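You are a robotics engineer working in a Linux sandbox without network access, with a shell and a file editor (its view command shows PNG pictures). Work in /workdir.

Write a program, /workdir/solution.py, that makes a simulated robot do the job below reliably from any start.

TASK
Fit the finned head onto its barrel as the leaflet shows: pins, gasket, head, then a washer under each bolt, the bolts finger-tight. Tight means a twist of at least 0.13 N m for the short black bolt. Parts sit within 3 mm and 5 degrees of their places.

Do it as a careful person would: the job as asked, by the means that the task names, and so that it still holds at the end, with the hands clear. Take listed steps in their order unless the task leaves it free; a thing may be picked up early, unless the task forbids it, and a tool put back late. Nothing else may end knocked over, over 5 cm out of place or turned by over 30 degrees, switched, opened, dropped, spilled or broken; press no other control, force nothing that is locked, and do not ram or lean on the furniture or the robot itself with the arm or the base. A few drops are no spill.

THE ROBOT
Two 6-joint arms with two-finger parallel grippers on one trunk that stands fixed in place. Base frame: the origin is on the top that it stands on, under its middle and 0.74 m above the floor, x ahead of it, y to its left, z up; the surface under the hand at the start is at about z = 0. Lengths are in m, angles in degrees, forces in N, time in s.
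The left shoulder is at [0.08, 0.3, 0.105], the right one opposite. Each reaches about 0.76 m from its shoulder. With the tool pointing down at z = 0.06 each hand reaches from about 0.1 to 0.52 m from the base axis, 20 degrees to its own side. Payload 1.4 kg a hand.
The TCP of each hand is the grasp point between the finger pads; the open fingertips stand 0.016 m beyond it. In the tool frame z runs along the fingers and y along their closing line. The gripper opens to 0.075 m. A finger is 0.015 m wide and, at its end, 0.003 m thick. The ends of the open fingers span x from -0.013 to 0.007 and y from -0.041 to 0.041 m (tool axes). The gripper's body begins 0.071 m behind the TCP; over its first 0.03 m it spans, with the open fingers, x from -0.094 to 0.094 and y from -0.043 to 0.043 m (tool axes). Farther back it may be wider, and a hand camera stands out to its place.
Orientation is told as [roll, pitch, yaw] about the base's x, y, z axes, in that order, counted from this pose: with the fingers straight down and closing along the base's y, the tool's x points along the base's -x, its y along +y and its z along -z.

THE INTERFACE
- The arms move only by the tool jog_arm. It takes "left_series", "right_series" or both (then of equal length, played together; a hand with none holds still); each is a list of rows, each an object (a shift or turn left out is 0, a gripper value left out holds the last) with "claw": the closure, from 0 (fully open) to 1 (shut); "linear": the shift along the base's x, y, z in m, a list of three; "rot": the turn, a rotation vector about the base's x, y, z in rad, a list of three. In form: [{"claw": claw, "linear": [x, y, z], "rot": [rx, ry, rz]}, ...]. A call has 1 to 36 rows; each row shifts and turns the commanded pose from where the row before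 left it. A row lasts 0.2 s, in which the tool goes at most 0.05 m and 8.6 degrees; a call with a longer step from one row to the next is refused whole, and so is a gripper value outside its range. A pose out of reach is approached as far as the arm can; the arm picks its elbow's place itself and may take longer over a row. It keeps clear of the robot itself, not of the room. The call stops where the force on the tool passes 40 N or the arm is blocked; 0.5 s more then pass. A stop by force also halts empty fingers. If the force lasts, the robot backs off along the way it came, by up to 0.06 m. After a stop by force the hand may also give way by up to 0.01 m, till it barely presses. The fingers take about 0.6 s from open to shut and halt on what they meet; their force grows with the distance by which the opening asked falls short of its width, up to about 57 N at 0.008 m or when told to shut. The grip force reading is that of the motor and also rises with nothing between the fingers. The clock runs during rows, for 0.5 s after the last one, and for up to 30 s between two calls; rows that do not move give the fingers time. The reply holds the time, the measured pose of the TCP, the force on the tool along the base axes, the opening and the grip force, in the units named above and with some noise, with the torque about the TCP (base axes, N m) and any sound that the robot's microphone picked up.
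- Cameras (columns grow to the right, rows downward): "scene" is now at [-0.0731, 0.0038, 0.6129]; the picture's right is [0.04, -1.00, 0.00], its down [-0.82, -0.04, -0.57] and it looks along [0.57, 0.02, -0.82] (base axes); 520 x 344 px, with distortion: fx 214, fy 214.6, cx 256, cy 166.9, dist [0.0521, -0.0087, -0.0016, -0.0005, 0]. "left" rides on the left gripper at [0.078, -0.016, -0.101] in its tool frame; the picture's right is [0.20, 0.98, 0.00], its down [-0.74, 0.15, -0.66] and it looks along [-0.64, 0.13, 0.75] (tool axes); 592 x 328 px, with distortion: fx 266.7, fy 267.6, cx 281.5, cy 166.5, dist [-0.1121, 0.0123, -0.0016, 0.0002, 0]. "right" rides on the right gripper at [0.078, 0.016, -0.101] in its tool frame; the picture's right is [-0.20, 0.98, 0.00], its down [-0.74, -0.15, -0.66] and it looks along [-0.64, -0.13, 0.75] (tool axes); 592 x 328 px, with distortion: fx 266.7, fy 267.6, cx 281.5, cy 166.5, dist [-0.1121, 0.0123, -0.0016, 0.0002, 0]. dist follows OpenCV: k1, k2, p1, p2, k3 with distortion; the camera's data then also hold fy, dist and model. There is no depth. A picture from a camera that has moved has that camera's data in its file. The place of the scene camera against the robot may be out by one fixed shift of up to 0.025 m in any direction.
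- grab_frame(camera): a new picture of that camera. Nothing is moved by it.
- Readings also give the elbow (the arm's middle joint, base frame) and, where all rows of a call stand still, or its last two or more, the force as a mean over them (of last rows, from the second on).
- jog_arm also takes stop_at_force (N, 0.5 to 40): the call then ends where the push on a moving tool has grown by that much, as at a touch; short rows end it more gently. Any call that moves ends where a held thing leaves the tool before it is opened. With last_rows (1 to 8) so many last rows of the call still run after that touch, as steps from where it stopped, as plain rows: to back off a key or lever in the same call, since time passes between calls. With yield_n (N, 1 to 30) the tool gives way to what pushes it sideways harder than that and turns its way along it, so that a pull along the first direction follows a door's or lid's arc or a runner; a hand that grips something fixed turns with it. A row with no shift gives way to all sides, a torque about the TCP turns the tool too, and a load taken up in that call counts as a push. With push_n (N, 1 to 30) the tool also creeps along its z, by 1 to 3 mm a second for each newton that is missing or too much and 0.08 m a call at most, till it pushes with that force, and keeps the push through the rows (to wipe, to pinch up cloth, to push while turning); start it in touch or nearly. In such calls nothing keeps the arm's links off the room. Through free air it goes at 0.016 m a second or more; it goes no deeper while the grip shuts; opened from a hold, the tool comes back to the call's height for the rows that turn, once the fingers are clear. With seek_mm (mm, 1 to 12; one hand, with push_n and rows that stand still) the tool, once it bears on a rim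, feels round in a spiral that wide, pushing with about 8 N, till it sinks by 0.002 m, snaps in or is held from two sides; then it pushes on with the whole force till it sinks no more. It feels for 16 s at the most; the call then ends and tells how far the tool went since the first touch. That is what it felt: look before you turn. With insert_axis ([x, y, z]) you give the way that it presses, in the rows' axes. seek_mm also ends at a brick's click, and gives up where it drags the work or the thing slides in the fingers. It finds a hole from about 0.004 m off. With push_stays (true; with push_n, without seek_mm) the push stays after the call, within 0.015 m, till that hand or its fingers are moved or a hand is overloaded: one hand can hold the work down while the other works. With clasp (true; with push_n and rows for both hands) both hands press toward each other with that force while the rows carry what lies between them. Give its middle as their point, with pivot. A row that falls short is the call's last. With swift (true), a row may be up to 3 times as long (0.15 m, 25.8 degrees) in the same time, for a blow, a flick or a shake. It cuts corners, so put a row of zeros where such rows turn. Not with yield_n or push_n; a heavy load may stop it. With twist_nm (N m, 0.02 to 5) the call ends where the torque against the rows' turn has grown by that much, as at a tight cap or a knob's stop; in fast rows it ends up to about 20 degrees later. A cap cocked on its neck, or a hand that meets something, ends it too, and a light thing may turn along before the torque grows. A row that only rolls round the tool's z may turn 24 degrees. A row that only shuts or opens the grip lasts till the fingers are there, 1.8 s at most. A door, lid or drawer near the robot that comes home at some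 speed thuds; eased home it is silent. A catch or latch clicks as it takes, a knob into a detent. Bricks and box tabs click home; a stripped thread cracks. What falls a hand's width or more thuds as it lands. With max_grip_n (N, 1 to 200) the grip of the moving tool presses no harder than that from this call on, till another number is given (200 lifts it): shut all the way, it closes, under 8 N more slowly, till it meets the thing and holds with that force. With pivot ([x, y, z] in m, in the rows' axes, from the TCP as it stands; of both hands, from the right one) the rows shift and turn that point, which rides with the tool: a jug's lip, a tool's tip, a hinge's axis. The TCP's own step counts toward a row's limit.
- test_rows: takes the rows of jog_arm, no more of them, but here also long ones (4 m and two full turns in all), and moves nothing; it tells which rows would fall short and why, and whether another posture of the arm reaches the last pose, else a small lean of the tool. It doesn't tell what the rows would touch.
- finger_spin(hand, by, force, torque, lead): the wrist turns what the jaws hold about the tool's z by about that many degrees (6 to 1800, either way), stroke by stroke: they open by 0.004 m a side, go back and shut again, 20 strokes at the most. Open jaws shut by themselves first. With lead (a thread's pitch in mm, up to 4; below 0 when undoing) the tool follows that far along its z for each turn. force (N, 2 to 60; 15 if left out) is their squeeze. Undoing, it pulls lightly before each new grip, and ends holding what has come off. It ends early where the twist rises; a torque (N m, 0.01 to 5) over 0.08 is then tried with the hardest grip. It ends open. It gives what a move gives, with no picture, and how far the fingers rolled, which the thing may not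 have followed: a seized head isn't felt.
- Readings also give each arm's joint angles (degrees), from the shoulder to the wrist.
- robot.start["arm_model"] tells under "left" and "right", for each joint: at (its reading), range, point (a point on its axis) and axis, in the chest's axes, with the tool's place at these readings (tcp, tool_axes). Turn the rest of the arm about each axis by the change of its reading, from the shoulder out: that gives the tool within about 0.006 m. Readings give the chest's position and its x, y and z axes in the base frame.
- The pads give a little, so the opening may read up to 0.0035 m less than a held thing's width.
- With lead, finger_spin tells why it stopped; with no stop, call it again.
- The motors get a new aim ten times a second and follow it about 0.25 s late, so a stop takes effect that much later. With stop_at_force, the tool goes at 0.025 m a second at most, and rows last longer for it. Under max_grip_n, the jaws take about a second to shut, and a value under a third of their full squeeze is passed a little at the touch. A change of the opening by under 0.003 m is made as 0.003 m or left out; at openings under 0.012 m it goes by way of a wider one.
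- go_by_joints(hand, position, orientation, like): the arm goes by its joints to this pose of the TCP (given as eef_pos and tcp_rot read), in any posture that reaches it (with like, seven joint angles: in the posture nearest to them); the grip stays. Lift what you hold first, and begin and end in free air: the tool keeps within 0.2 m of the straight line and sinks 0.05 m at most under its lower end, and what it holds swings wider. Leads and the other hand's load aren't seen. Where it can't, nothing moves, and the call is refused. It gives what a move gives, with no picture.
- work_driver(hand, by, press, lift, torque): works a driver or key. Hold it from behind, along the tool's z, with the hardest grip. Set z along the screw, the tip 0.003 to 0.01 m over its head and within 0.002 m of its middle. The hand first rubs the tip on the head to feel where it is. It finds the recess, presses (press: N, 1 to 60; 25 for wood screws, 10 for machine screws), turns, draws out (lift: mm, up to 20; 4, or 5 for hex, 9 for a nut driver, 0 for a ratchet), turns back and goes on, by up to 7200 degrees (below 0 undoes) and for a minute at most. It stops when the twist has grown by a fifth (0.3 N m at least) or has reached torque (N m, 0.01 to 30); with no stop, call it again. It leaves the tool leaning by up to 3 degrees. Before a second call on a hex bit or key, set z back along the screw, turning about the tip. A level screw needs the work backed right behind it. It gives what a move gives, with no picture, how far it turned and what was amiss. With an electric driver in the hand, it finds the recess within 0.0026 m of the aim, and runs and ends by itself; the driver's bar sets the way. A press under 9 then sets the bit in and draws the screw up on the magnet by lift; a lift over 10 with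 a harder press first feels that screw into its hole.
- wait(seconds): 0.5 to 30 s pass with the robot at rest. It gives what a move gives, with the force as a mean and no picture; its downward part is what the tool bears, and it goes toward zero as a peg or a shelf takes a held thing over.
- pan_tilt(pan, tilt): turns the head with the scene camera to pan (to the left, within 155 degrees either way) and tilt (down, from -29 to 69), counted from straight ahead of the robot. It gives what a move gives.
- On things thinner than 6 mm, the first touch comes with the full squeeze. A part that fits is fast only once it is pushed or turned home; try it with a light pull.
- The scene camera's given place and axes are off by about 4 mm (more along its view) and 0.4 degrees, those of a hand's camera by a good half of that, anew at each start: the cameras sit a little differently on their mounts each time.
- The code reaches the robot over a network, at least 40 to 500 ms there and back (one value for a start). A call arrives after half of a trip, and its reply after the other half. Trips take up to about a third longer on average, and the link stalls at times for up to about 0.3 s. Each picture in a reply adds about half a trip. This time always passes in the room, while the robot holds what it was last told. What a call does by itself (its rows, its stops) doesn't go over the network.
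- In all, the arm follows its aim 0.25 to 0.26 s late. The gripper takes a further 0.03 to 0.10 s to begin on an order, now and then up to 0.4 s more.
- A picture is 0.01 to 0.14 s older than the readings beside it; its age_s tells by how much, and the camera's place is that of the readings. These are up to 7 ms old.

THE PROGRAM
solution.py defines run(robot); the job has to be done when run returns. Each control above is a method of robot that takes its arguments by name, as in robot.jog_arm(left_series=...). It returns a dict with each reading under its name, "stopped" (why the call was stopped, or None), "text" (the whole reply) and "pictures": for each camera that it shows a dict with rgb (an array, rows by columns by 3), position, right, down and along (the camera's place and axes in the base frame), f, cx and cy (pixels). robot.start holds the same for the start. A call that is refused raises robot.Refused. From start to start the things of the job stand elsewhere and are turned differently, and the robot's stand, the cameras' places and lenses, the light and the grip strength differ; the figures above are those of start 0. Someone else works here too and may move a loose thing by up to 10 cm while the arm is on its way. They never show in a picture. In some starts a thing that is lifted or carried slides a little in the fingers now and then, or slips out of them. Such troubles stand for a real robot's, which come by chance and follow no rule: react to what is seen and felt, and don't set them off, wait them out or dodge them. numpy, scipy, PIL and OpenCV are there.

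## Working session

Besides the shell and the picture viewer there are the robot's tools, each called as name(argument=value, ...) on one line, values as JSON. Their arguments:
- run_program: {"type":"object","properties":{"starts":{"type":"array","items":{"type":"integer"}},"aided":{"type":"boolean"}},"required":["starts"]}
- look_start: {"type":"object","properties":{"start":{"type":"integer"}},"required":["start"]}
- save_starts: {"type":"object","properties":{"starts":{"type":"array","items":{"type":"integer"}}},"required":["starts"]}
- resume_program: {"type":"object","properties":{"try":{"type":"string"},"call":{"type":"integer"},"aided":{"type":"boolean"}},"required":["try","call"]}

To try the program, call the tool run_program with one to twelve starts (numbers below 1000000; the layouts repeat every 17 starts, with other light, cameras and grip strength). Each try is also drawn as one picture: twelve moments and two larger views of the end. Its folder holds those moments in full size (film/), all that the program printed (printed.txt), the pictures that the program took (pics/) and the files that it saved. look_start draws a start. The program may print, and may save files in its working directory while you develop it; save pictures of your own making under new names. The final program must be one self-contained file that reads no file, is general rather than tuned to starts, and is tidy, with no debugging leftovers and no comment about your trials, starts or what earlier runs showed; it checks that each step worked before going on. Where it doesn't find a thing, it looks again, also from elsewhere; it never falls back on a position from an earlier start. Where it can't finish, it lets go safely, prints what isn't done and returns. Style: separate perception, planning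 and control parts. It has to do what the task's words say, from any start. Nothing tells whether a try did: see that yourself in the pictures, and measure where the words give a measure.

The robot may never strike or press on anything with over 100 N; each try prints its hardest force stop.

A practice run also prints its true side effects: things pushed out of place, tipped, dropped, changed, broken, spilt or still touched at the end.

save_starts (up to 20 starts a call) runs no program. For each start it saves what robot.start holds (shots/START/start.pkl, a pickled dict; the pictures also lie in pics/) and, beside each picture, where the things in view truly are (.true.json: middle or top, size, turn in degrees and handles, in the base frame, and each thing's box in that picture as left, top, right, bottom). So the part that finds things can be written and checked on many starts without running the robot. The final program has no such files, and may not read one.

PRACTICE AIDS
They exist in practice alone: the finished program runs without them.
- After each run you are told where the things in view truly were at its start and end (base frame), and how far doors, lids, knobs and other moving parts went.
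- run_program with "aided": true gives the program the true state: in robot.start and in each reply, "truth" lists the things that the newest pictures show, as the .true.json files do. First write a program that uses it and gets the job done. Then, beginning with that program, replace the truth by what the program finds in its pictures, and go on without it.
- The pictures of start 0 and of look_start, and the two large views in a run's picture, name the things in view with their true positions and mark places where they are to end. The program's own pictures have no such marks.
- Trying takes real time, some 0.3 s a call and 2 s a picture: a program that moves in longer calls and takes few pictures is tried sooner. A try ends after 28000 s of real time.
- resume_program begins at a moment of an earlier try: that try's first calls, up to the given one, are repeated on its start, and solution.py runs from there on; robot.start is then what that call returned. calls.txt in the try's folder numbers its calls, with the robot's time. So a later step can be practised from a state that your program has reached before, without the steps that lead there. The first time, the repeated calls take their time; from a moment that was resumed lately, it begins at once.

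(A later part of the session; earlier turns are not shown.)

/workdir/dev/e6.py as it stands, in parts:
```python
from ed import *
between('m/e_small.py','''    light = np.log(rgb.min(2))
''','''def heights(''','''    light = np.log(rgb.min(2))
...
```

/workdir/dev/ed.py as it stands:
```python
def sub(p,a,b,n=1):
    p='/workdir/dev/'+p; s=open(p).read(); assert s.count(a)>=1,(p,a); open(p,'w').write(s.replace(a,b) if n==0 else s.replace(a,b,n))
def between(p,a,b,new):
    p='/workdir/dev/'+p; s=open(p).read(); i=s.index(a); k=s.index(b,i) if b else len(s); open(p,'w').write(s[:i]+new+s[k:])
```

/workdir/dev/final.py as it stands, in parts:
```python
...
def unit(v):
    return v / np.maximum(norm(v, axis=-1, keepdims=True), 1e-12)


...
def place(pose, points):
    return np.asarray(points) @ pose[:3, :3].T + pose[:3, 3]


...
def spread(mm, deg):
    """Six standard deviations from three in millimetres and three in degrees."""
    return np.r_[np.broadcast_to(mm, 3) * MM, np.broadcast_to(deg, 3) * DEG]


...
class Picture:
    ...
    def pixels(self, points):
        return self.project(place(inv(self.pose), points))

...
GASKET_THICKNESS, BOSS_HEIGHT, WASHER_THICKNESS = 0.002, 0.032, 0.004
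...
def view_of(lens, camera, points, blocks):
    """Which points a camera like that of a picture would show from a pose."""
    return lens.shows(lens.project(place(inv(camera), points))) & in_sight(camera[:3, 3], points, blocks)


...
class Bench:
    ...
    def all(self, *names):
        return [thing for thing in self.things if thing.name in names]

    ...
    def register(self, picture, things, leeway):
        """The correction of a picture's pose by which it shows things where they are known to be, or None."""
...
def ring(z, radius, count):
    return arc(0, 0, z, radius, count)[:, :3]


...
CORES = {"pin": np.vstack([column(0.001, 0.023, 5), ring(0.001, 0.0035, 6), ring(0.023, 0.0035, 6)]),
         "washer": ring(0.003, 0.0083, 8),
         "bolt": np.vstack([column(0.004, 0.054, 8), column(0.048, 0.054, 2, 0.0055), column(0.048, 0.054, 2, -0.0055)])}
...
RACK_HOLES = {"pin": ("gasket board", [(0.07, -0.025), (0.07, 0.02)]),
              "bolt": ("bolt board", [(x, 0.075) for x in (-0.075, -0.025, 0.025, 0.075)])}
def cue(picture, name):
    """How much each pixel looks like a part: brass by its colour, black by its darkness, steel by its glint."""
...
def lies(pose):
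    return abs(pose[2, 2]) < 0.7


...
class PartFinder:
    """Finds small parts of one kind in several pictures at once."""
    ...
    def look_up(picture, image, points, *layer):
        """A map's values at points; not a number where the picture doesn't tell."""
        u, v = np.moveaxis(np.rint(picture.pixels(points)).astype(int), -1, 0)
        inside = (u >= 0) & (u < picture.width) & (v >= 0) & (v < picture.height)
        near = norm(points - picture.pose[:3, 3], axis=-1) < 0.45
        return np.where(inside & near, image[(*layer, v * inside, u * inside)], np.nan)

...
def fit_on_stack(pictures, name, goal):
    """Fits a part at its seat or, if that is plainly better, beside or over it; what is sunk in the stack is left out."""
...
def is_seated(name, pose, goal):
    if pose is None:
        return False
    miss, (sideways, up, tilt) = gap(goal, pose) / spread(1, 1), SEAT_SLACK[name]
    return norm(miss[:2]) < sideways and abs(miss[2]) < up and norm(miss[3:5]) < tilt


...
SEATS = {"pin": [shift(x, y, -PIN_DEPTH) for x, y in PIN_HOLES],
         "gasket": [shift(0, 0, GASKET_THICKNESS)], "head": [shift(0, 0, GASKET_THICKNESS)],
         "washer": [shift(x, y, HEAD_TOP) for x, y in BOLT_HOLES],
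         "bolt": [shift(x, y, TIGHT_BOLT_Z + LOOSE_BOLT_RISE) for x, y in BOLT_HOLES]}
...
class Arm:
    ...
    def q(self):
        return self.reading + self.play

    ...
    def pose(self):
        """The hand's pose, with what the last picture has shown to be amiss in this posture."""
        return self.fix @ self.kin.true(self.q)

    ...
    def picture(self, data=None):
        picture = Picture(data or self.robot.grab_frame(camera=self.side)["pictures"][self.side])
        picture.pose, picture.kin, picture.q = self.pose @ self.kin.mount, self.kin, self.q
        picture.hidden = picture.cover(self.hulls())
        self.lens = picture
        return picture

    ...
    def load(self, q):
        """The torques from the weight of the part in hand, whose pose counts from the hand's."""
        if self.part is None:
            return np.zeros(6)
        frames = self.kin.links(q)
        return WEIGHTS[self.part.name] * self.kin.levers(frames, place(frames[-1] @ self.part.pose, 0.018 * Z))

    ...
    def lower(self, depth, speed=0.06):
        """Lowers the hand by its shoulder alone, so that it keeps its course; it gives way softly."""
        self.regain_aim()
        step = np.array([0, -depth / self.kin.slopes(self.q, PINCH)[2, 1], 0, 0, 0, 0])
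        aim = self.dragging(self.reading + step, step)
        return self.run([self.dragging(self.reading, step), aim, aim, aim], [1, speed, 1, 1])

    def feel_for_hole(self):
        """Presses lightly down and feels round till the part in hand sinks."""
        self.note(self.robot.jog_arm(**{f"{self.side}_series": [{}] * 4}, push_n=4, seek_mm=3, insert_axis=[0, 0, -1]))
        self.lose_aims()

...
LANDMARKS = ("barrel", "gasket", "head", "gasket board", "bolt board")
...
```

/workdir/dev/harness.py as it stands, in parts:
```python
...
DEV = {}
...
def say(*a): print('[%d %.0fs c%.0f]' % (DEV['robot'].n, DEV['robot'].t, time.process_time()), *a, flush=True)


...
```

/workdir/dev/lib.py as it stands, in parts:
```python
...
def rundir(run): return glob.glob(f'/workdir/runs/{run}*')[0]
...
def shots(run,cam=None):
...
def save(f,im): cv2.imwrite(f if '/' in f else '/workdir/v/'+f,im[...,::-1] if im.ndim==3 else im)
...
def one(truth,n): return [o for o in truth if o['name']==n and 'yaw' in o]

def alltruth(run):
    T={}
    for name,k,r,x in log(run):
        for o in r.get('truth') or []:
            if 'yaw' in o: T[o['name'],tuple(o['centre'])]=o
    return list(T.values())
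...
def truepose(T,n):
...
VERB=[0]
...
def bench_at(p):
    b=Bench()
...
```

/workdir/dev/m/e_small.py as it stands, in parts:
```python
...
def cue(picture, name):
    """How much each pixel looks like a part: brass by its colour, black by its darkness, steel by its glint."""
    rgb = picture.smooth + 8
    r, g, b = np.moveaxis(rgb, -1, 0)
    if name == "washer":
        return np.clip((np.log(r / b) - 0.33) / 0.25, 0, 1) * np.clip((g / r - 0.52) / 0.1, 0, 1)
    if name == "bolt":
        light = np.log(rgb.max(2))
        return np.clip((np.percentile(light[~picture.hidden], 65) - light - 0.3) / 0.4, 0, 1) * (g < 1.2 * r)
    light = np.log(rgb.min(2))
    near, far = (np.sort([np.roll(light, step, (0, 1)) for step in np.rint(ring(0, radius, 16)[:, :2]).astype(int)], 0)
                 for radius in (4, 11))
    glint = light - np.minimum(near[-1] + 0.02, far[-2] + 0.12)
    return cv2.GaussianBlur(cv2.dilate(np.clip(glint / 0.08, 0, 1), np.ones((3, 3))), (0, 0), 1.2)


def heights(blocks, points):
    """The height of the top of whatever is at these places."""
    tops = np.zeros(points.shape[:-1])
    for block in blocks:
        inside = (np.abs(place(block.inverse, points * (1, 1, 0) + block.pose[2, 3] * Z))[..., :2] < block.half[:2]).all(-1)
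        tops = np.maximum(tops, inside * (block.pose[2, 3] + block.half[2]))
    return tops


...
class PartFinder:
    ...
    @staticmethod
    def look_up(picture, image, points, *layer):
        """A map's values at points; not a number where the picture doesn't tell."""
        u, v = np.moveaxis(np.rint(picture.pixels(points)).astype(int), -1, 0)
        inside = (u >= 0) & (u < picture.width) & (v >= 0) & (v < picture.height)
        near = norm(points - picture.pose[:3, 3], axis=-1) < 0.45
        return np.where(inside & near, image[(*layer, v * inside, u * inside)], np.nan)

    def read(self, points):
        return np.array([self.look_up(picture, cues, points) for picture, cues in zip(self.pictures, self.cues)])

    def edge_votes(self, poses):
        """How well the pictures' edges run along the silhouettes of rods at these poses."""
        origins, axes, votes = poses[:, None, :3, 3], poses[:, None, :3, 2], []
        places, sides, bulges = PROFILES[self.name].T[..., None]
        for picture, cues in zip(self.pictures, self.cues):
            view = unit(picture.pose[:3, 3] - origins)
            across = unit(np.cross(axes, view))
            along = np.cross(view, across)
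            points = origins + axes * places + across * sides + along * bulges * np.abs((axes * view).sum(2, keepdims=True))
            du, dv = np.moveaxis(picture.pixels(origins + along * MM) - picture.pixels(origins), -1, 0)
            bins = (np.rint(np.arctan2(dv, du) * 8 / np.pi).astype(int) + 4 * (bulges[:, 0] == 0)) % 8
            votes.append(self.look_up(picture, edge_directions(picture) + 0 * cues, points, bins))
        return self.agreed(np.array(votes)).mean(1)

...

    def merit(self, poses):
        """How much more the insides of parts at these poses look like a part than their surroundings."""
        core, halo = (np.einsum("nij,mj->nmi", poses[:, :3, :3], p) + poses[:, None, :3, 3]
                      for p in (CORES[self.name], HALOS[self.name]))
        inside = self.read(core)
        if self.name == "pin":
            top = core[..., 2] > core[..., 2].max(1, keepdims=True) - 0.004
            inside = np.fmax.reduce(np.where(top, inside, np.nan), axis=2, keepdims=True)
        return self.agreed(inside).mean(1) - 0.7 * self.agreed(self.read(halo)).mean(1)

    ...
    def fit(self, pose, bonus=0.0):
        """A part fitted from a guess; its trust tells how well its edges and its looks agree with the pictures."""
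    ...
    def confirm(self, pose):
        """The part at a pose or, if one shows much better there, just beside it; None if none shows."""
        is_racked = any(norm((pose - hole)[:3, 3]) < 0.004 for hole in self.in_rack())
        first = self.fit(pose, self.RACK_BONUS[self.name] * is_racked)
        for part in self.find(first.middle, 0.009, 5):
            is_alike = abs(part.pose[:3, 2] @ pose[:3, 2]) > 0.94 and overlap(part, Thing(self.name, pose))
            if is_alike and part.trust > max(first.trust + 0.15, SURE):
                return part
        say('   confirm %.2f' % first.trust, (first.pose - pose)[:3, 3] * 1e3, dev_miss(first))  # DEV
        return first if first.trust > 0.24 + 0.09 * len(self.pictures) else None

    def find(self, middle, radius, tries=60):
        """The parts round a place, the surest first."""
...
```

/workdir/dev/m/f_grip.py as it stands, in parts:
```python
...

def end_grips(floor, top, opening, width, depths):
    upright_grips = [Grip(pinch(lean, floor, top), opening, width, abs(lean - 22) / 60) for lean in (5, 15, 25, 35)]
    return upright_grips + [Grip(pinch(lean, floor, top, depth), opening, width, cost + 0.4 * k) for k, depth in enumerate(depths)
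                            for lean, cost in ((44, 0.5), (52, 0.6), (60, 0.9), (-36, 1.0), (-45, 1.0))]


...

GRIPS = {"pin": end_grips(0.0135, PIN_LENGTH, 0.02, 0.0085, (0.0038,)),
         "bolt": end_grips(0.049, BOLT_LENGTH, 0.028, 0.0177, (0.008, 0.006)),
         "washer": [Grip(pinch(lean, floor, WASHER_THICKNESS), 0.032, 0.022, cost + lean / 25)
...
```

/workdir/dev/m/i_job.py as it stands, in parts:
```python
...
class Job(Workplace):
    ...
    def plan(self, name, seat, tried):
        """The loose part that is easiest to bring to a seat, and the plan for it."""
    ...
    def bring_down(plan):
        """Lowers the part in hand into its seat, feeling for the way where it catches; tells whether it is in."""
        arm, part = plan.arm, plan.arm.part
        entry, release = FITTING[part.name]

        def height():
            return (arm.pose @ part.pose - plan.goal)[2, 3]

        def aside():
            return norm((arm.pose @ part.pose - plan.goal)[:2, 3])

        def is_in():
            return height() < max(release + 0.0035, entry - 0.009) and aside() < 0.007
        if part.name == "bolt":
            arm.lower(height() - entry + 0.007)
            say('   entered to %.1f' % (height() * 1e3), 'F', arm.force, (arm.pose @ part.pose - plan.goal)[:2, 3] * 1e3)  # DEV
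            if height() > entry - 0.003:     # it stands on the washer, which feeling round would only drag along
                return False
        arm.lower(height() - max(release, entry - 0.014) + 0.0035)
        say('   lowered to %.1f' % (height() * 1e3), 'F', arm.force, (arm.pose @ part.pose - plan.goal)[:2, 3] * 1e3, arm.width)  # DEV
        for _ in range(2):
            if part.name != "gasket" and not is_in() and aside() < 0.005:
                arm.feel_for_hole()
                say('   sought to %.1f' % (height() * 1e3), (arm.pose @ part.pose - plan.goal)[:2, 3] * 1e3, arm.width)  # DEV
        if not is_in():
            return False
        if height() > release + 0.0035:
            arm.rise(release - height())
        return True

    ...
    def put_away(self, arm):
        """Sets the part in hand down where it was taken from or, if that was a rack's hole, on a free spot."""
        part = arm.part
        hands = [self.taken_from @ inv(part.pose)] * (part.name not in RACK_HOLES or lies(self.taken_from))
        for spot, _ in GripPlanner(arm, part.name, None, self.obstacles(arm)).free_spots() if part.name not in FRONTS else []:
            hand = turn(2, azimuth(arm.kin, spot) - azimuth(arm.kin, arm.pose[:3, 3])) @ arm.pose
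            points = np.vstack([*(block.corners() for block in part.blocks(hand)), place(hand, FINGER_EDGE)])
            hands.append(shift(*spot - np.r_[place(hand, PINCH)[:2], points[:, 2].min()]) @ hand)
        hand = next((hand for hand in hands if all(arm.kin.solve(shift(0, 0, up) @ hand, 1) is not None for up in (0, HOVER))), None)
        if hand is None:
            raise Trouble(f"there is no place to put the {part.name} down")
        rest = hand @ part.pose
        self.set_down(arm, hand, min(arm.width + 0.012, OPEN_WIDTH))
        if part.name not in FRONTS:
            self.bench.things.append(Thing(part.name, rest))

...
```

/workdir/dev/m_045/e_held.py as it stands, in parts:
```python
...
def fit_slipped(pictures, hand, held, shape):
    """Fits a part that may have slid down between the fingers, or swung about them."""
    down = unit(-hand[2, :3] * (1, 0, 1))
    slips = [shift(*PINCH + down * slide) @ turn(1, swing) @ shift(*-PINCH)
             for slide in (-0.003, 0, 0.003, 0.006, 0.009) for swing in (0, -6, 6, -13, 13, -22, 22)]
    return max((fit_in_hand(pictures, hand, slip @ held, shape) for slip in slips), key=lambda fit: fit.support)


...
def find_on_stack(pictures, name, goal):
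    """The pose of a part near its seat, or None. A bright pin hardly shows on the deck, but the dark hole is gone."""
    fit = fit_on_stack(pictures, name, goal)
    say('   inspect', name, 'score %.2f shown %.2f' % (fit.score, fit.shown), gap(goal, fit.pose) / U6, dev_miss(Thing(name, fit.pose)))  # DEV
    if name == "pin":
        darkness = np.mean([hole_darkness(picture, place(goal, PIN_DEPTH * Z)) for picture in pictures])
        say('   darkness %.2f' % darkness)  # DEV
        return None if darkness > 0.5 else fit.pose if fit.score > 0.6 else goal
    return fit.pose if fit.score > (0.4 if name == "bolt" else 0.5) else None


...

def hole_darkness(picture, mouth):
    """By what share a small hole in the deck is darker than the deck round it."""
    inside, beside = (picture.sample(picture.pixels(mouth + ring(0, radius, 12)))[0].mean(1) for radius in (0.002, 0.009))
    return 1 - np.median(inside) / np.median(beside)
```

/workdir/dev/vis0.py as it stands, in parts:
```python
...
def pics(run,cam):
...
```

```bash
cd /workdir/dev; grep -h -A1 "slipped?" ../runs/04[0-6]_start*/out.txt | grep -v "^--" | paste - - | awk '{ if ($8>$6+0.12) print }' | sed -E 's/^\[[0-9]+ [0-9]+s c[0-9]+\] +slipped\? support//; s/\t\[[0-9]+ [0-9]+s c[0-9]+\] +//; s/shown [0-9.]+ \[[^]]*\]//; s/([0-9]\.[0-9])[0-9]\b/\1/g; s/  */ /g' | cut -c1-150; cat harness.py | sed -n 1,200p
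```

```text
 0.2 -> 0.5 [-0.4 -0.1 2.2 -0.0 0.5 0.0]measure washer score 0.8 {vs true [-1.6 2.1 1.9] tilt 1}
 0.1 -> 0.5 [-0.3 0.0 2.2 -0. 0.5 0. ]measure washer score 0.7 {vs true [-1.5 1.1 1.9] tilt 1}
 0.1 -> 0.5 [ 0.5 0.0 -4.1 1.5 -0.7 -3.1]own fit 0.6 0.8 [-0. 0. 0. -0. 0. -0.]
 0.2 -> 0.4 [ 5.1 -0.8 -8.3 -0.1 -6.6 0.0]measure bolt score 0.7 {vs true [ 0.4 -1.5 -4.7] tilt 1}
 0.2 -> 0.6 [-0.2 -2.1 -1.1 0.5 -0.5 3.5]own fit 0.6 0.8 [-0. 0. 0. -0. 0. -0.]
 0.4 -> 0.5 [ 0.0 1.7 -2.6 0.7 1.8 -0.1 ]measure bolt score 0.6 {vs true [-1. -0.7 -0.7] tilt 7}
 0.3 -> 0.5 [ 0.9 0.3 -4.5 0.1 0.3 -0.0]measure bolt score 0.7 {vs true [-0.3 -0.7 0.5] tilt 1}


# ================================================================ dev harness
import sys, pickle, time, traceback
np.set_printoptions(precision=2, suppress=True, linewidth=220)
U6 = spread(1, 1)


class Logged:
    def __init__(s, robot, n0=0):
        s.__dict__.update(robot=robot, start=robot.start, Refused=robot.Refused, n=n0, truth=robot.start.get('truth'), t=0, job=None, f=open('log.pkl', 'wb'))
        pickle.dump(('start', {}, robot.start, {}), s.f)

    def __getattr__(s, name):
        if name.startswith('__'): raise AttributeError(name)
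        def call(**k):
            s.n += 1
            DEV['calls'] = DEV.get('calls', 0) + 1; assert DEV['calls'] < DEV.get('max_calls', 1400), 'too many calls'
            extra = {'n': s.n}
            if s.job is not None:
                for a in s.job.arms: extra[a.side] = (a.q.copy(), a.kin.flaws.copy(), a.width, a.aim.copy())
                extra['things'] = [(t.name, t.pose.copy(), [(p.name, p.pose.copy()) for p in t.fitted]) for t in s.job.bench.things]
            r = getattr(s.robot, name)(**k)
            pickle.dump((name, k, r, extra), s.f); s.f.flush()
            if r.get('truth'): s.truth = r['truth']
            s.t = r.get('time_s', s.t)
            if r.get('stopped'): print('   [stop]', s.n, name, r['stopped'])
            return r
        return call

    def __reduce__(s): return (int, (s.n,))


DEV = {}
def tr(name): return [o for o in DEV['robot'].truth or [] if name in o['name'] and 'yaw' in o]
def say(*a): print('[%d %.0fs c%.0f]' % (DEV['robot'].n, DEV['robot'].t, time.process_time()), *a, flush=True)


class DevPickler(pickle.Pickler):
    def persistent_id(s, o):
        if isinstance(o, type) and globals().get(o.__name__) is o: return o.__name__


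class DevUnpickler(pickle.Unpickler):
    def persistent_load(s, name): return globals()[name]


def checkpoint(job, name):
    job.arms[0].note(job.robot.wait(seconds=0.5))
    job.dev_truth = job.robot.truth
    DevPickler(open('ck_%s.pkl' % name, 'wb')).dump(job); say('CHECKPOINT', name, 'call', job.robot.n)


def dev_run(robot, make, body, resume=None):
    sys.stdout = open('out.txt', 'w'); t0 = time.time()
    if resume:
        job = DevUnpickler(open(resume, 'rb')).load(); lr = DEV['robot'] = Logged(robot, job.robot); job.robot = lr
        lr.truth = lr.truth or job.dev_truth
        for a in job.arms: a.robot = lr
        job.arms[0].partner, job.arms[1].partner = job.arms[::-1]; job.__dict__.setdefault('turned', [0] * 4); job.__dict__.setdefault('tried', {}); job.__dict__.setdefault('doubts_barrel', False); job.posts = {}
        for n in ('pin', 'washer', 'bolt'): job.last_seen.setdefault(n, job.bench['gasket board' if n == 'pin' else 'bolt board'].pose[:3, 3])
        for a in job.arms: a.__dict__.setdefault('is_shut', False)
    else:
        lr = DEV['robot'] = Logged(robot); job = make(lr)
    lr.job = job
    try: body(job)
    except Exception: traceback.print_exc(file=sys.stdout)
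    say('end; real %.0f s' % (time.time() - t0))


DEVN = {'pin': 'locating pin', 'washer': 'thick washer', 'bolt': 'short black bolt', 'head': 'finned cylinder head', 'gasket': 'copper head gasket'}
def dev_miss(part):
    """believed minus true, in mm, with the barrel's own offset taken out"""
    r = DEV['robot']; T = [o for o in r.truth or [] if 'yaw' in o]
    for o in T:
        if o['name'] == 'finned cylinder barrel': DEV['barrel'] = o
    C = [o for o in T if o['name'] == DEVN[part.name]]
    if not C or 'barrel' not in DEV: return ''
    b = DEV['barrel']; W = upright(*b['centre'][:2], DECK_Z, b['yaw']); B = r.job.bench['barrel'].pose
    mid = place(part.pose, {'gasket': (0, -.011, -.001), 'head': (0, 0, .028)}[part.name]) if part.name in FRONTS else part.middle
    mid = place(W @ inv(B), mid) if norm((mid - B[:3, 3])[:2]) < 0.08 else mid + (W - B)[:3, 3]
    o = min(C, key=lambda o: norm(o['centre'] - mid))
    return '{vs true %s tilt %s}' % (((mid - o['centre']) * 1e3).round(1), o['tilt'])


def dev_retry(trace=False):
    if trace: print('   at', [(f.name, f.lineno) for f in traceback.extract_tb(sys.exc_info()[2])])
    DEV['retries'] = DEV.get('retries', 0) + 1
    assert DEV['retries'] <= DEV.get('allow', 4), 'too many retries'


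STEPS = [(n, k) for n in ('pin', 'gasket', 'head', 'washer', 'bolt') for k in range(len(SEATS[n]))] + [('spin', k) for k in (0, 2, 1, 3)]
def dev_steps(j, first=0, last=99):
    for i, (n, k) in list(enumerate(STEPS))[first:last]:
        say('=====', i, n, k)
        if n == 'spin': j.persist(j.tighten, k, tries=5)
        else: j.persist(j.fit_part, n, k, tries=10)
        checkpoint(j, 's%d' % (i + 1))
```

```bash
cd /workdir/dev; cat off.py; sed -n 80,140p lib.py; cat x14.py; sed -n 150,245p m/b_parts.py
```

```text
# offline access to checkpoints
exec(open('/workdir/dev/lib.py').read())
_say=say
exec(open('/workdir/dev/harness.py').read())
def say(*a): print('  ',*a)
def dev_miss(p): return ''
def load(run,ck):
    j=DevUnpickler(open(rundir(run)+'/ck_%s.pkl'%ck,'rb')).load()
    j.arms[0].partner,j.arms[1].partner=j.arms[::-1]
    return j
def state(j,run,n):
    x=[l[3] for l in log(run)[1:] if l[3]['n']==n][0]
    for a in j.arms: a.reading=x[a.side][0].copy(); a.play=np.zeros(6); a.width=x[a.side][2]
    return x
    b=Bench(); b.things=[Thing(n,truepose(T,n)) for n in NAMES if one(T,NAMES[n][0])]; return b
def survey(run):
    """hand pictures with final calibration; bench as believed; truth"""
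    L=log(run); x=L[-1][3]; T=alltruth(run); b=Bench(); b.things=[Thing(n,P) for n,P,_ in x['things']]; out=[]
    for p in shots(run):
        if p.cam!='scene' and p.n>12:
            p.kin.set_flaws(x[p.cam][1]); p.pose=p.kin.true(p.q)@p.kin.mount; out.append(p)
    return out,b,T
VERB=[0]
def say(*a):
    if VERB[0]: print(*a)
def replay(run):
    L=log(run); R=type('R',(),{'start':L[0][2]}); w=Workplace(R); pics={'left':[],'right':[]}; A={a.side:a for a in w.arms}
    for a in w.arms: w.calibration.see_fingers(a.kin,a.picture(R.start['pictures'][a.side]),a.width)
    for p in shots(run):
        if p.cam=='scene': w.scene=p; continue
        a=A[p.cam]; p.kin=a.kin; p.pose=a.kin.true(p.q)@a.kin.mount; a.lens=p; a.reading=PARKED.copy(); a.play=np.zeros(6); a.width=p.w
        if p.n<=12:
            if p.w>.07: w.calibration.see_fingers(a.kin,p,p.w)
            continue
        if not w.bench.things: w.bench.things=[Thing(n,P) for n,P,_ in p.x['things']]
        k=len(pics[p.cam]); b=w.bench['barrel']; w.sight(p,[b])
        for t in w.bench.things:
            if not w.calibration.count(thing=t): t.pose=shift(*(b.pose-b.first_pose)[:3,3])@t.first_pose
        if k: w.sight(p,w.bench.all(*LANDMARKS[1:]))
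        pics[p.cam].append(p)
    for p in pics['left']+pics['right']: p.pose=p.kin.true(p.q)@p.kin.mount
    return w,pics,alltruth(run)
def loadsv(s):
    th,ps,T=pickle.load(open('/workdir/dev/sv_%s.pkl'%s,'rb')); b=Bench(); b.things=[Thing(*t) for t in th]; P=[]
    for d in ps: p=Picture.__new__(Picture); p.__dict__.update(d); p.smooth=cv2.GaussianBlur(p.rgb.astype(np.float32),(0,0),0.7); P.append(p)
    return b,P,T
TN={'pin':'locating pin','washer':'thick washer','bolt':'short black bolt'}
SV=[20,21,32,33,30,29,24,27,25]
def bench_at(p):
    b=Bench()
    for n,P,F in p.x['things']:
        t=Thing(n,P); t.fitted=[Thing(*f) for f in F]; b.things.append(t)
    return b
SV=[20,21,32,33,30,29,24,27,25,35,36,37,38,39,40,41,42,43,44,46,47]


def body(j):
    DEV['max_calls'] = 1350; DEV['allow'] = 12
    h = int(j.robot.start['left_eef_pos'][2] * 1e4 + j.robot.start['right_eef_pos'][2] * 1e4) % 3
    DEV['off'] = 0.0022 * (h == 0); DEV['boff'] = 0.0024 * (h == 1); say('OFF', DEV['off'], DEV['boff'])
    try:
        j.look_at_hands(); j.persist(j.survey); checkpoint(j, 's0'); dev_steps(j)
    except (Trouble, Failure) as e: say('GAVE UP', e)
    j.persist(j.clear_hands)


def run(robot): dev_run(robot, Job, body)
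def view_of(lens, camera, points, blocks):
    """Which points a camera like that of a picture would show from a pose."""
    return lens.shows(lens.project(place(inv(camera), points))) & in_sight(camera[:3, 3], points, blocks)


class Thing:
    """Something on the table, with the parts that are fitted to it, whose poses count from its own."""

    def __init__(self, name, pose):
        self.name, self.pose, self.fitted = name, pose, []
        self.first_pose, self.leeway = pose, np.array([0.03, 0.03, 0.0003, 0.2])
        self.front_evidence = self.trust = 0.0

    @property
    def middle(self):
        return place(self.pose, Z * BODIES[self.name][-1][3] / 2)

    def blocks(self, base=np.eye(4)):
        pose = base @ self.pose
        if self.name == "leaflet":
            rise = LEAFLET_TOP - LEAFLET_FOOT
            page = shift(0, *(LEAFLET_FOOT + rise / 2)[1:]) @ twist(np.r_[0, 0, 0, aligning(Z, rise)])
            return [Block(pose @ page @ shift(0, 0.04, -0.006), (LEAFLET_TOP[0] + 0.003, 0.043, norm(rise) / 2 + 0.009))]
        return ([Block.on(pose, *body) for body in BODIES[self.name]]
                + [block for part in self.fitted for block in part.blocks(pose)])

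    def outline(self, eye):
        """The edges of the thing, or of the uppermost plate on it, that the small parts on it leave to be seen."""
        plates = [Thing(self.name, np.eye(4))] + [part for part in self.fitted if part.name in ("gasket", "head")]
        top = plates[-1]
        outline = carried(top.pose, SHAPES[top.name](place(inv(top.pose), eye)))
        return unhidden(outline, eye, [(*part.pose[:2, 3], low + part.pose[2, 3] - 0.001, high + part.pose[2, 3], radius)
                                       for part in self.fitted if part not in plates
                                       for _, _, low, high, radius in BODIES[part.name]])


class Bench:
    """All that is known to be on the table."""

    def __init__(self):
        self.things, self.disproved = [], []

    def __getitem__(self, name):
        return self.all(name)[0]

    def all(self, *names):
        return [thing for thing in self.things if thing.name in names]

    def known(self, name):
        """The parts of a kind whose places are known, be they loose or fitted."""
        barrel = self["barrel"]
        return self.all(name) + [Thing(name, barrel.pose @ part.pose) for part in barrel.fitted if part.name == name]

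    @contextlib.contextmanager
    def supposing(self, thing):
        """For a while, counts on a thing that may be there."""
        self.things.append(thing)
        try:
            yield
        finally:
            self.things.remove(thing)

    def is_over_stack(self, point):
        return np.all(np.abs(place(inv(self["barrel"].pose), point)[:2]) < (0.065, 0.06))

    def blocks(self, but=()):
        return [block for thing in self.things if thing not in but for block in thing.blocks()]

    def shape(self, thing):
        """A thing's shape without the edges that other things hide."""
        pose, others = thing.pose, self.blocks([thing])
        others = [block for block in others if block.distance(pose[:3, 3]) < 0.25]

        def outline(eye):
            edges = thing.outline(eye)
            shown = in_sight(place(pose, eye), place(pose, edges[:, :3]), others)
            return edges[shown] if shown.sum() > 8 else edges
        return outline

    def register(self, picture, things, leeway):
        """The correction of a picture's pose by which it shows things where they are known to be, or None."""
        eye = picture.pose[:3, 3]
        edges = np.vstack([carried(t.pose, self.shape(t)(place(inv(t.pose), eye))) for t in things])
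        edges = edges[picture.shows(picture.pixels(edges[:, :3])) & (norm(edges[:, :3] - eye, axis=1) < eye[2] + 0.3)]
        if len(edges) < 30:
            return None
        middle = shift(*edges[:, :3].mean(0))
        edges = carried(inv(middle), edges)
        fit = track([picture], middle, lambda eye: edges, leeway, (5, 4, 3, 2, 2))
        if fit.score < 0.75:
            slid = search(picture, [middle], lambda eye: edges, 16)[0]
            slid = middle @ shift(*place(inv(middle), slid[:3, 3]))
            fit = max(fit, track([picture], slid, lambda eye: edges, 2 * leeway, (5, 4, 3, 2, 2), middle),
                      key=lambda f: f.score)
        (fit.score < 0.66 or norm((middle - fit.pose)[:3, 3]) > 0.003) and say('   register', len(things), len(edges), 'score %.2f' % fit.score, untwist(inv(middle) @ fit.pose) / U6)  # DEV
        return middle @ inv(fit.pose) if fit.score > 0.55 else None
```

```bash
cd /workdir/dev; cat > t2.py <<'E'
from lib import *
def brass(p,pose):
    eye=place(inv(pose),p.pose[:3,3]); top=ring(WASHER_THICKNESS,0.0083,16); side=ring(WASHER_THICKNESS/2,0.011,16)
    side=side[unit(side*(1,1,0))@unit(eye*(1,1,0))>0.3]
    c=np.where(p.hidden,np.nan,cue(p,'washer'))
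    return [float(np.nan_to_num(np.nanmean(PartFinder.look_up(p,c,place(pose,P))))) for P in (top,side)]
import warnings; warnings.simplefilter('ignore')
rows=[]
for s in (53,56,59,62,63,64,65,67,71,72,74,78):
    run='046_start%d'%s; T=alltruth(run); W=truepose(T,'barrel'); k=0
    for p in shots(run):
        if p.cam=='scene' or 'things' not in p.x: continue
        b=bench_at(p)
        if not b.all('barrel') or not any(f.name=='head' for f in b['barrel'].fitted): continue
        B=b['barrel']
        if norm(p.pose[:3,3]-B.pose[:3,3])>0.3 or sum(f.name=='bolt' for f in B.fitted)>3: continue
        k+=1
        if k%3 and not (s==72 and p.n>440): continue
        c=b.register(p,[B],spread(2,.4))
        if c is None: continue
        p.pose=c@p.pose
        for h in range(4):
            seat=B.pose@SEATS['washer'][h]
            if any(f.name=='bolt' and norm((f.pose-SEATS['bolt'][h])[:2,3])<.005 for f in B.fitted): continue
            m=place(seat,CORES['washer'])
            if view_of(p,p.pose,m,[]).mean()<0.6: continue
            ts=place(W@SEATS['washer'][h],Z*0.002)
            d=min([norm(np.array(o['centre'])-ts) for o in one(p.truth,'thick washer')] or [1])
            f=fit_on_stack([p],'washer',seat)
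            rows.append((s,p.n,h,d*1e3,f.score,f.shown,is_seated('washer',f.pose,seat),*brass(p,f.pose)))
R=np.array(rows,float); np.save('/tmp/wash.npy',R)
E
OMP_NUM_THREADS=1 timeout 550 python3 t2.py; cat > t1.py <<'E'
import numpy as np
np.set_printoptions(precision=2,suppress=True,linewidth=200)
R=np.load('/tmp/wash.npy'); pos=R[R[:,3]<3]; neg=R[R[:,3]>7]
print(len(pos),len(neg)); q=[0,1,5,25,50,75,95,99,100]
for n,X in (('pos',pos),('neg',neg),('neg seated',neg[neg[:,6]>0])):
    print(n,len(X),'score',np.percentile(X[:,4],q),'\n   brass',np.percentile(X[:,7:9].max(1),q))
print(neg[(neg[:,6]>0)&(neg[:,4]>0.5)][:40])
E
python3 t1.py
```

```text
175 59
pos 175 score [0.17 0.22 0.4  0.75 0.84 0.87 0.92 0.92 0.93] 
   brass [0.   0.   0.43 1.   1.   1.   1.   1.   1.  ]
neg 59 score [0.18 0.21 0.3  0.35 0.39 0.44 0.49 0.54 0.56] 
   brass [0.   0.   0.   0.   0.   0.   0.02 0.05 0.05]
neg seated 35 score [0.18 0.2  0.28 0.32 0.35 0.39 0.4  0.46 0.49] 
   brass [0.   0.   0.   0.   0.   0.   0.02 0.04 0.04]
[]
```

```bash
cd /workdir/dev; cp -r m m_046; cat > t1.py <<'E'
from ed import *
J='m/i_job.py'
sub(J,'''        hands = [self.taken_from @ inv(part.pose)] * (part.name not in RACK_HOLES or lies(self.taken_from))
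''','''        hands = [self.taken_from @ inv(part.pose)] if part.name not in RACK_HOLES or lies(self.taken_from) else []
''')
between(J,'''        if part.name == "bolt":
            arm.lower(height() - entry + 0.007)''','''        if not is_in():
            return False''','''        is_bolt = part.name == "bolt"
        if is_bolt:     # step by step, since it drags its washer along if it is pressed down beside the hole
            arm.lower(height() - entry + 0.007)
            say('   entered to %.1f' % (height() * 1e3), 'F', arm.force, (arm.pose @ part.pose - plan.goal)[:2, 3] * 1e3)  # DEV
            if height() > entry - 0.003:
                return False
            arm.lower(0.006)
            say('   further to %.1f' % (height() * 1e3), 'F', arm.force, (arm.pose @ part.pose - plan.goal)[:2, 3] * 1e3)  # DEV
        if not is_bolt or is_in():
            arm.lower(height() - max(release, entry - 0.014) + 0.0035)
            say('   lowered to %.1f' % (height() * 1e3), 'F', arm.force, (arm.pose @ part.pose - plan.goal)[:2, 3] * 1e3, arm.width)  # DEV
        for _ in range(2):
            if part.name != "gasket" and not is_in() and aside() < (0.003 if is_bolt else 0.005):
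                arm.feel_for_hole()
                say('   sought to %.1f' % (height() * 1e3), (arm.pose @ part.pose - plan.goal)[:2, 3] * 1e3, arm.width)  # DEV
''')
E
cat ed.py; python3 t1.py; sed -n 232,268p m/i_job.py
```

```text
def sub(p,a,b,n=1):
    p='/workdir/dev/'+p; s=open(p).read(); assert s.count(a)>=1,(p,a); open(p,'w').write(s.replace(a,b) if n==0 else s.replace(a,b,n))
def between(p,a,b,new):
    p='/workdir/dev/'+p; s=open(p).read(); i=s.index(a); k=s.index(b,i) if b else len(s); open(p,'w').write(s[:i]+new+s[k:])
            if norm(miss[:2]) < slack + 0.15 and abs(miss[2]) < 2 and norm(miss[3:5]) < 2 and (part.name not in FRONTS or abs(miss[5]) < 0.6):
                return

    @staticmethod
    def bring_down(plan):
        """Lowers the part in hand into its seat, feeling for the way where it catches; tells whether it is in."""
        arm, part = plan.arm, plan.arm.part
        entry, release = FITTING[part.name]

        def height():
            return (arm.pose @ part.pose - plan.goal)[2, 3]

        def aside():
            return norm((arm.pose @ part.pose - plan.goal)[:2, 3])

        def is_in():
            return height() < max(release + 0.0035, entry - 0.009) and aside() < 0.007
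        is_bolt = part.name == "bolt"
        if is_bolt:     # step by step, since it drags its washer along if it is pressed down beside the hole
            arm.lower(height() - entry + 0.007)
            say('   entered to %.1f' % (height() * 1e3), 'F', arm.force, (arm.pose @ part.pose - plan.goal)[:2, 3] * 1e3)  # DEV
            if height() > entry - 0.003:
                return False
            arm.lower(0.006)
            say('   further to %.1f' % (height() * 1e3), 'F', arm.force, (arm.pose @ part.pose - plan.goal)[:2, 3] * 1e3)  # DEV
        if not is_bolt or is_in():
            arm.lower(height() - max(release, entry - 0.014) + 0.0035)
            say('   lowered to %.1f' % (height() * 1e3), 'F', arm.force, (arm.pose @ part.pose - plan.goal)[:2, 3] * 1e3, arm.width)  # DEV
        for _ in range(2):
            if part.name != "gasket" and not is_in() and aside() < (0.003 if is_bolt else 0.005):
                arm.feel_for_hole()
                say('   sought to %.1f' % (height() * 1e3), (arm.pose @ part.pose - plan.goal)[:2, 3] * 1e3, arm.width)  # DEV
        if not is_in():
            return False
        if height() > release + 0.0035:
            arm.rise(release - height())
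        return True
```

```bash
cd /workdir/dev; cat > t1.py <<'E'
from ed import *
J='m/i_job.py'
sub(J,"            arm.lower(0.006)\n","            arm.lower(0.007)\n")
# grips
G='m/f_grip.py'
sub(G,'''def end_grips(floor, top, opening, width, depths):
''','''def end_grips(floor, top, opening, width, depths, blind_cost):
    """Grips on a rod's upper end; with the hand leaning backward, its camera looks along the rod and misses the tip."""
''')
sub(G,"(-36, 1.0), (-45, 1.0))]","(-36, blind_cost), (-45, blind_cost))]")
sub(G,"0.0085, (0.0038,)),","0.0085, (0.0038,), 1.2),")
sub(G,"0.0177, (0.008, 0.006)),","0.0177, (0.008, 0.006), 4.5),")
# held
H='m/e_held.py'
sub(H,"for slide in (-0.003, 0, 0.003, 0.006, 0.009) for swing","for slide in (-0.003, 0, 0.003, 0.006) for swing")
sub(H,'''    return fit.pose if fit.score > (0.4 if name == "bolt" else 0.5) else None
''','''    if name == "washer":
        say('   brass', [round(brass_share(picture, fit.pose), 2) for picture in pictures])  # DEV
        return fit.pose if fit.score > 0.55 and max(brass_share(picture, fit.pose) for picture in pictures) > 0.5 else None
    return fit.pose if fit.score > (0.4 if name == "bolt" else 0.5) else None
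''')
sub(H,'''def hole_darkness(''','''def brass_share(picture, pose):
    """How much of a washer's top, or else of its near side, has the colour of brass."""
    side = ring(WASHER_THICKNESS / 2, 0.011, 16)
    side = side[side @ (place(inv(pose), picture.pose[:3, 3]) * (1, 1, 0)) > 0]
    brass = np.where(picture.hidden, np.nan, cue(picture, "washer"))
    return max(agreed(look_up(picture, brass, place(pose, face))) for face in (ring(WASHER_THICKNESS, 0.0083, 16), side))


def hole_darkness(''')
S='m/e_small.py'
between(S,'''    @staticmethod
    def look_up(''','''    def read(self, points)''','')
between(S,'''    @staticmethod
    def agreed(''','''    def merit(self''','')
sub(S,'''def heights(blocks''','''def look_up(picture, image, points, *layer):
    """A map's values at points; not a number where the picture doesn't tell."""
    u, v = np.moveaxis(np.rint(picture.pixels(points)).astype(int), -1, 0)
    inside = (u >= 0) & (u < picture.width) & (v >= 0) & (v < picture.height)
    near = norm(points - picture.pose[:3, 3], axis=-1) < 0.45
    return np.where(inside & near, image[(*layer, v * inside, u * inside)], np.nan)


def agreed(values):
    """The mean of the values that tell something, which counts for less if they are few."""
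    return np.nansum(values, 0) / (np.isfinite(values).sum(0) + 0.4)


def heights(blocks''')
sub(S,"self.look_up(","look_up(",0); sub(S,"self.agreed(","agreed(",0)
between(S,'''        is_racked = any(''','''        for part in self.find(first''','''        untold = np.isnan(self.read(place(pose, CORES[self.name]))).mean()
        first = self.fit(pose, self.RACK_BONUS[self.name] * untold)
''')
E
python3 t1.py; cat > t2.py <<'E'
from lib import *
VERB[0]=0
def dev_miss(p): return ''
import itertools as it
for run in ['046_start%d'%s for s in (74,65,67,71,56)]:
    S=[p for p in shots(run) if p.cam!='scene' and 'things' in p.x]
    txt=open(rundir(run)+'/out.txt').read().split('\n'); name=None; out=[]
    for l in txt:
        if ' PLAN ' in l: name=l.split('PLAN')[1].split()[0]; at=np.array(l.split('at [')[1].split(']')[0].split(),float)/1e3; pics=[]
        if 'confirm' in l and name=='bolt':
            n=int(l[1:].split()[0]); p=[q for q in S if q.n==n][0]; b=bench_at(p)
            c=b.register(p,b.all(*LANDMARKS),spread(.8,.2)); p.pose=p.pose if c is None else c@p.pose
            pics.append(p); part=min(b.all('bolt'),key=lambda t:norm(t.middle-at))
            F=PartFinder('bolt',pics,b); u=np.isnan(F.read(place(part.pose,CORES['bolt']))).mean()
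            out.append('%s%d u%.2f %.2f(%s)'%('L' if lies(part.pose) else 'U',len(pics),u,F.fit(part.pose,.3*u).trust,l.split('confirm')[1].split()[0]))
    print(run,' | '.join(out))
E
OMP_NUM_THREADS=1 python3 t2.py
```

```text
046_start74 U1 u0.75 0.67(0.74) | U2 u0.62 0.70(0.82) | U1 u0.67 0.59(0.69) | U2 u0.88 0.79(0.83) | L1 u0.00 0.72(0.72) | L2 u0.00 0.80(0.81) | L1 u0.00 0.83(0.83) | L2 u0.00 0.93(0.94) | L1 u0.58 0.56(0.38) | L2 u0.75 0.63(0.35) | L1 u0.58 0.54(0.37) | L2 u0.75 0.60(0.37) | L1 u0.50 0.48(0.33) | L2 u0.75 0.60(0.40) | L1 u0.50 0.51(0.36) | L2 u0.75 0.57(0.33)
046_start65 U1 u0.50 0.78(0.93) | U2 u0.50 0.80(0.96) | U1 u0.75 0.63(0.70) | U2 u0.62 0.70(0.80) | L1 u0.08 0.84(0.82) | L2 u0.04 0.98(0.97) | L1 u0.00 0.91(0.91) | L2 u0.00 1.04(1.03) | L1 u0.00 0.81(0.81) | L2 u0.04 0.92(0.90) | L1 u0.00 0.92(0.92) | L2 u0.00 1.08(1.08)
046_start67 U1 u0.75 0.60(0.68) | U2 u0.62 0.75(0.86) | U1 u0.75 0.70(0.78) | U2 u0.88 0.79(0.82) | L1 u0.08 0.88(0.86) | L2 u0.04 1.00(1.00) | L1 u0.00 0.88(0.88) | L2 u0.00 1.01(0.96) | L1 u0.00 0.89(0.89) | L2 u0.00 0.93(0.94) | L1 u0.00 0.90(0.90) | L2 u0.00 1.04(1.03)
046_start71 L1 u0.00 0.75(0.75) | L2 u0.04 0.84(0.82)
046_start56 U1 u0.75 0.67(0.74) | U2 u0.62 0.78(0.90) | U1 u0.75 0.67(0.75) | U2 u0.75 0.78(0.85) | L1 u0.00 0.68(0.68) | L2 u0.00 0.72(0.73) | L1 u0.00 0.92(0.92) | L2 u0.00 1.00(1.02) | L1 u0.00 0.77(0.77) | L2 u0.00 0.85(0.90) | L1 u0.00 0.74(0.74) | L2 u0.00 0.78(0.64) | L1 u0.00 0.88(0.88) | L2 u0.00 1.01(1.00)
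```

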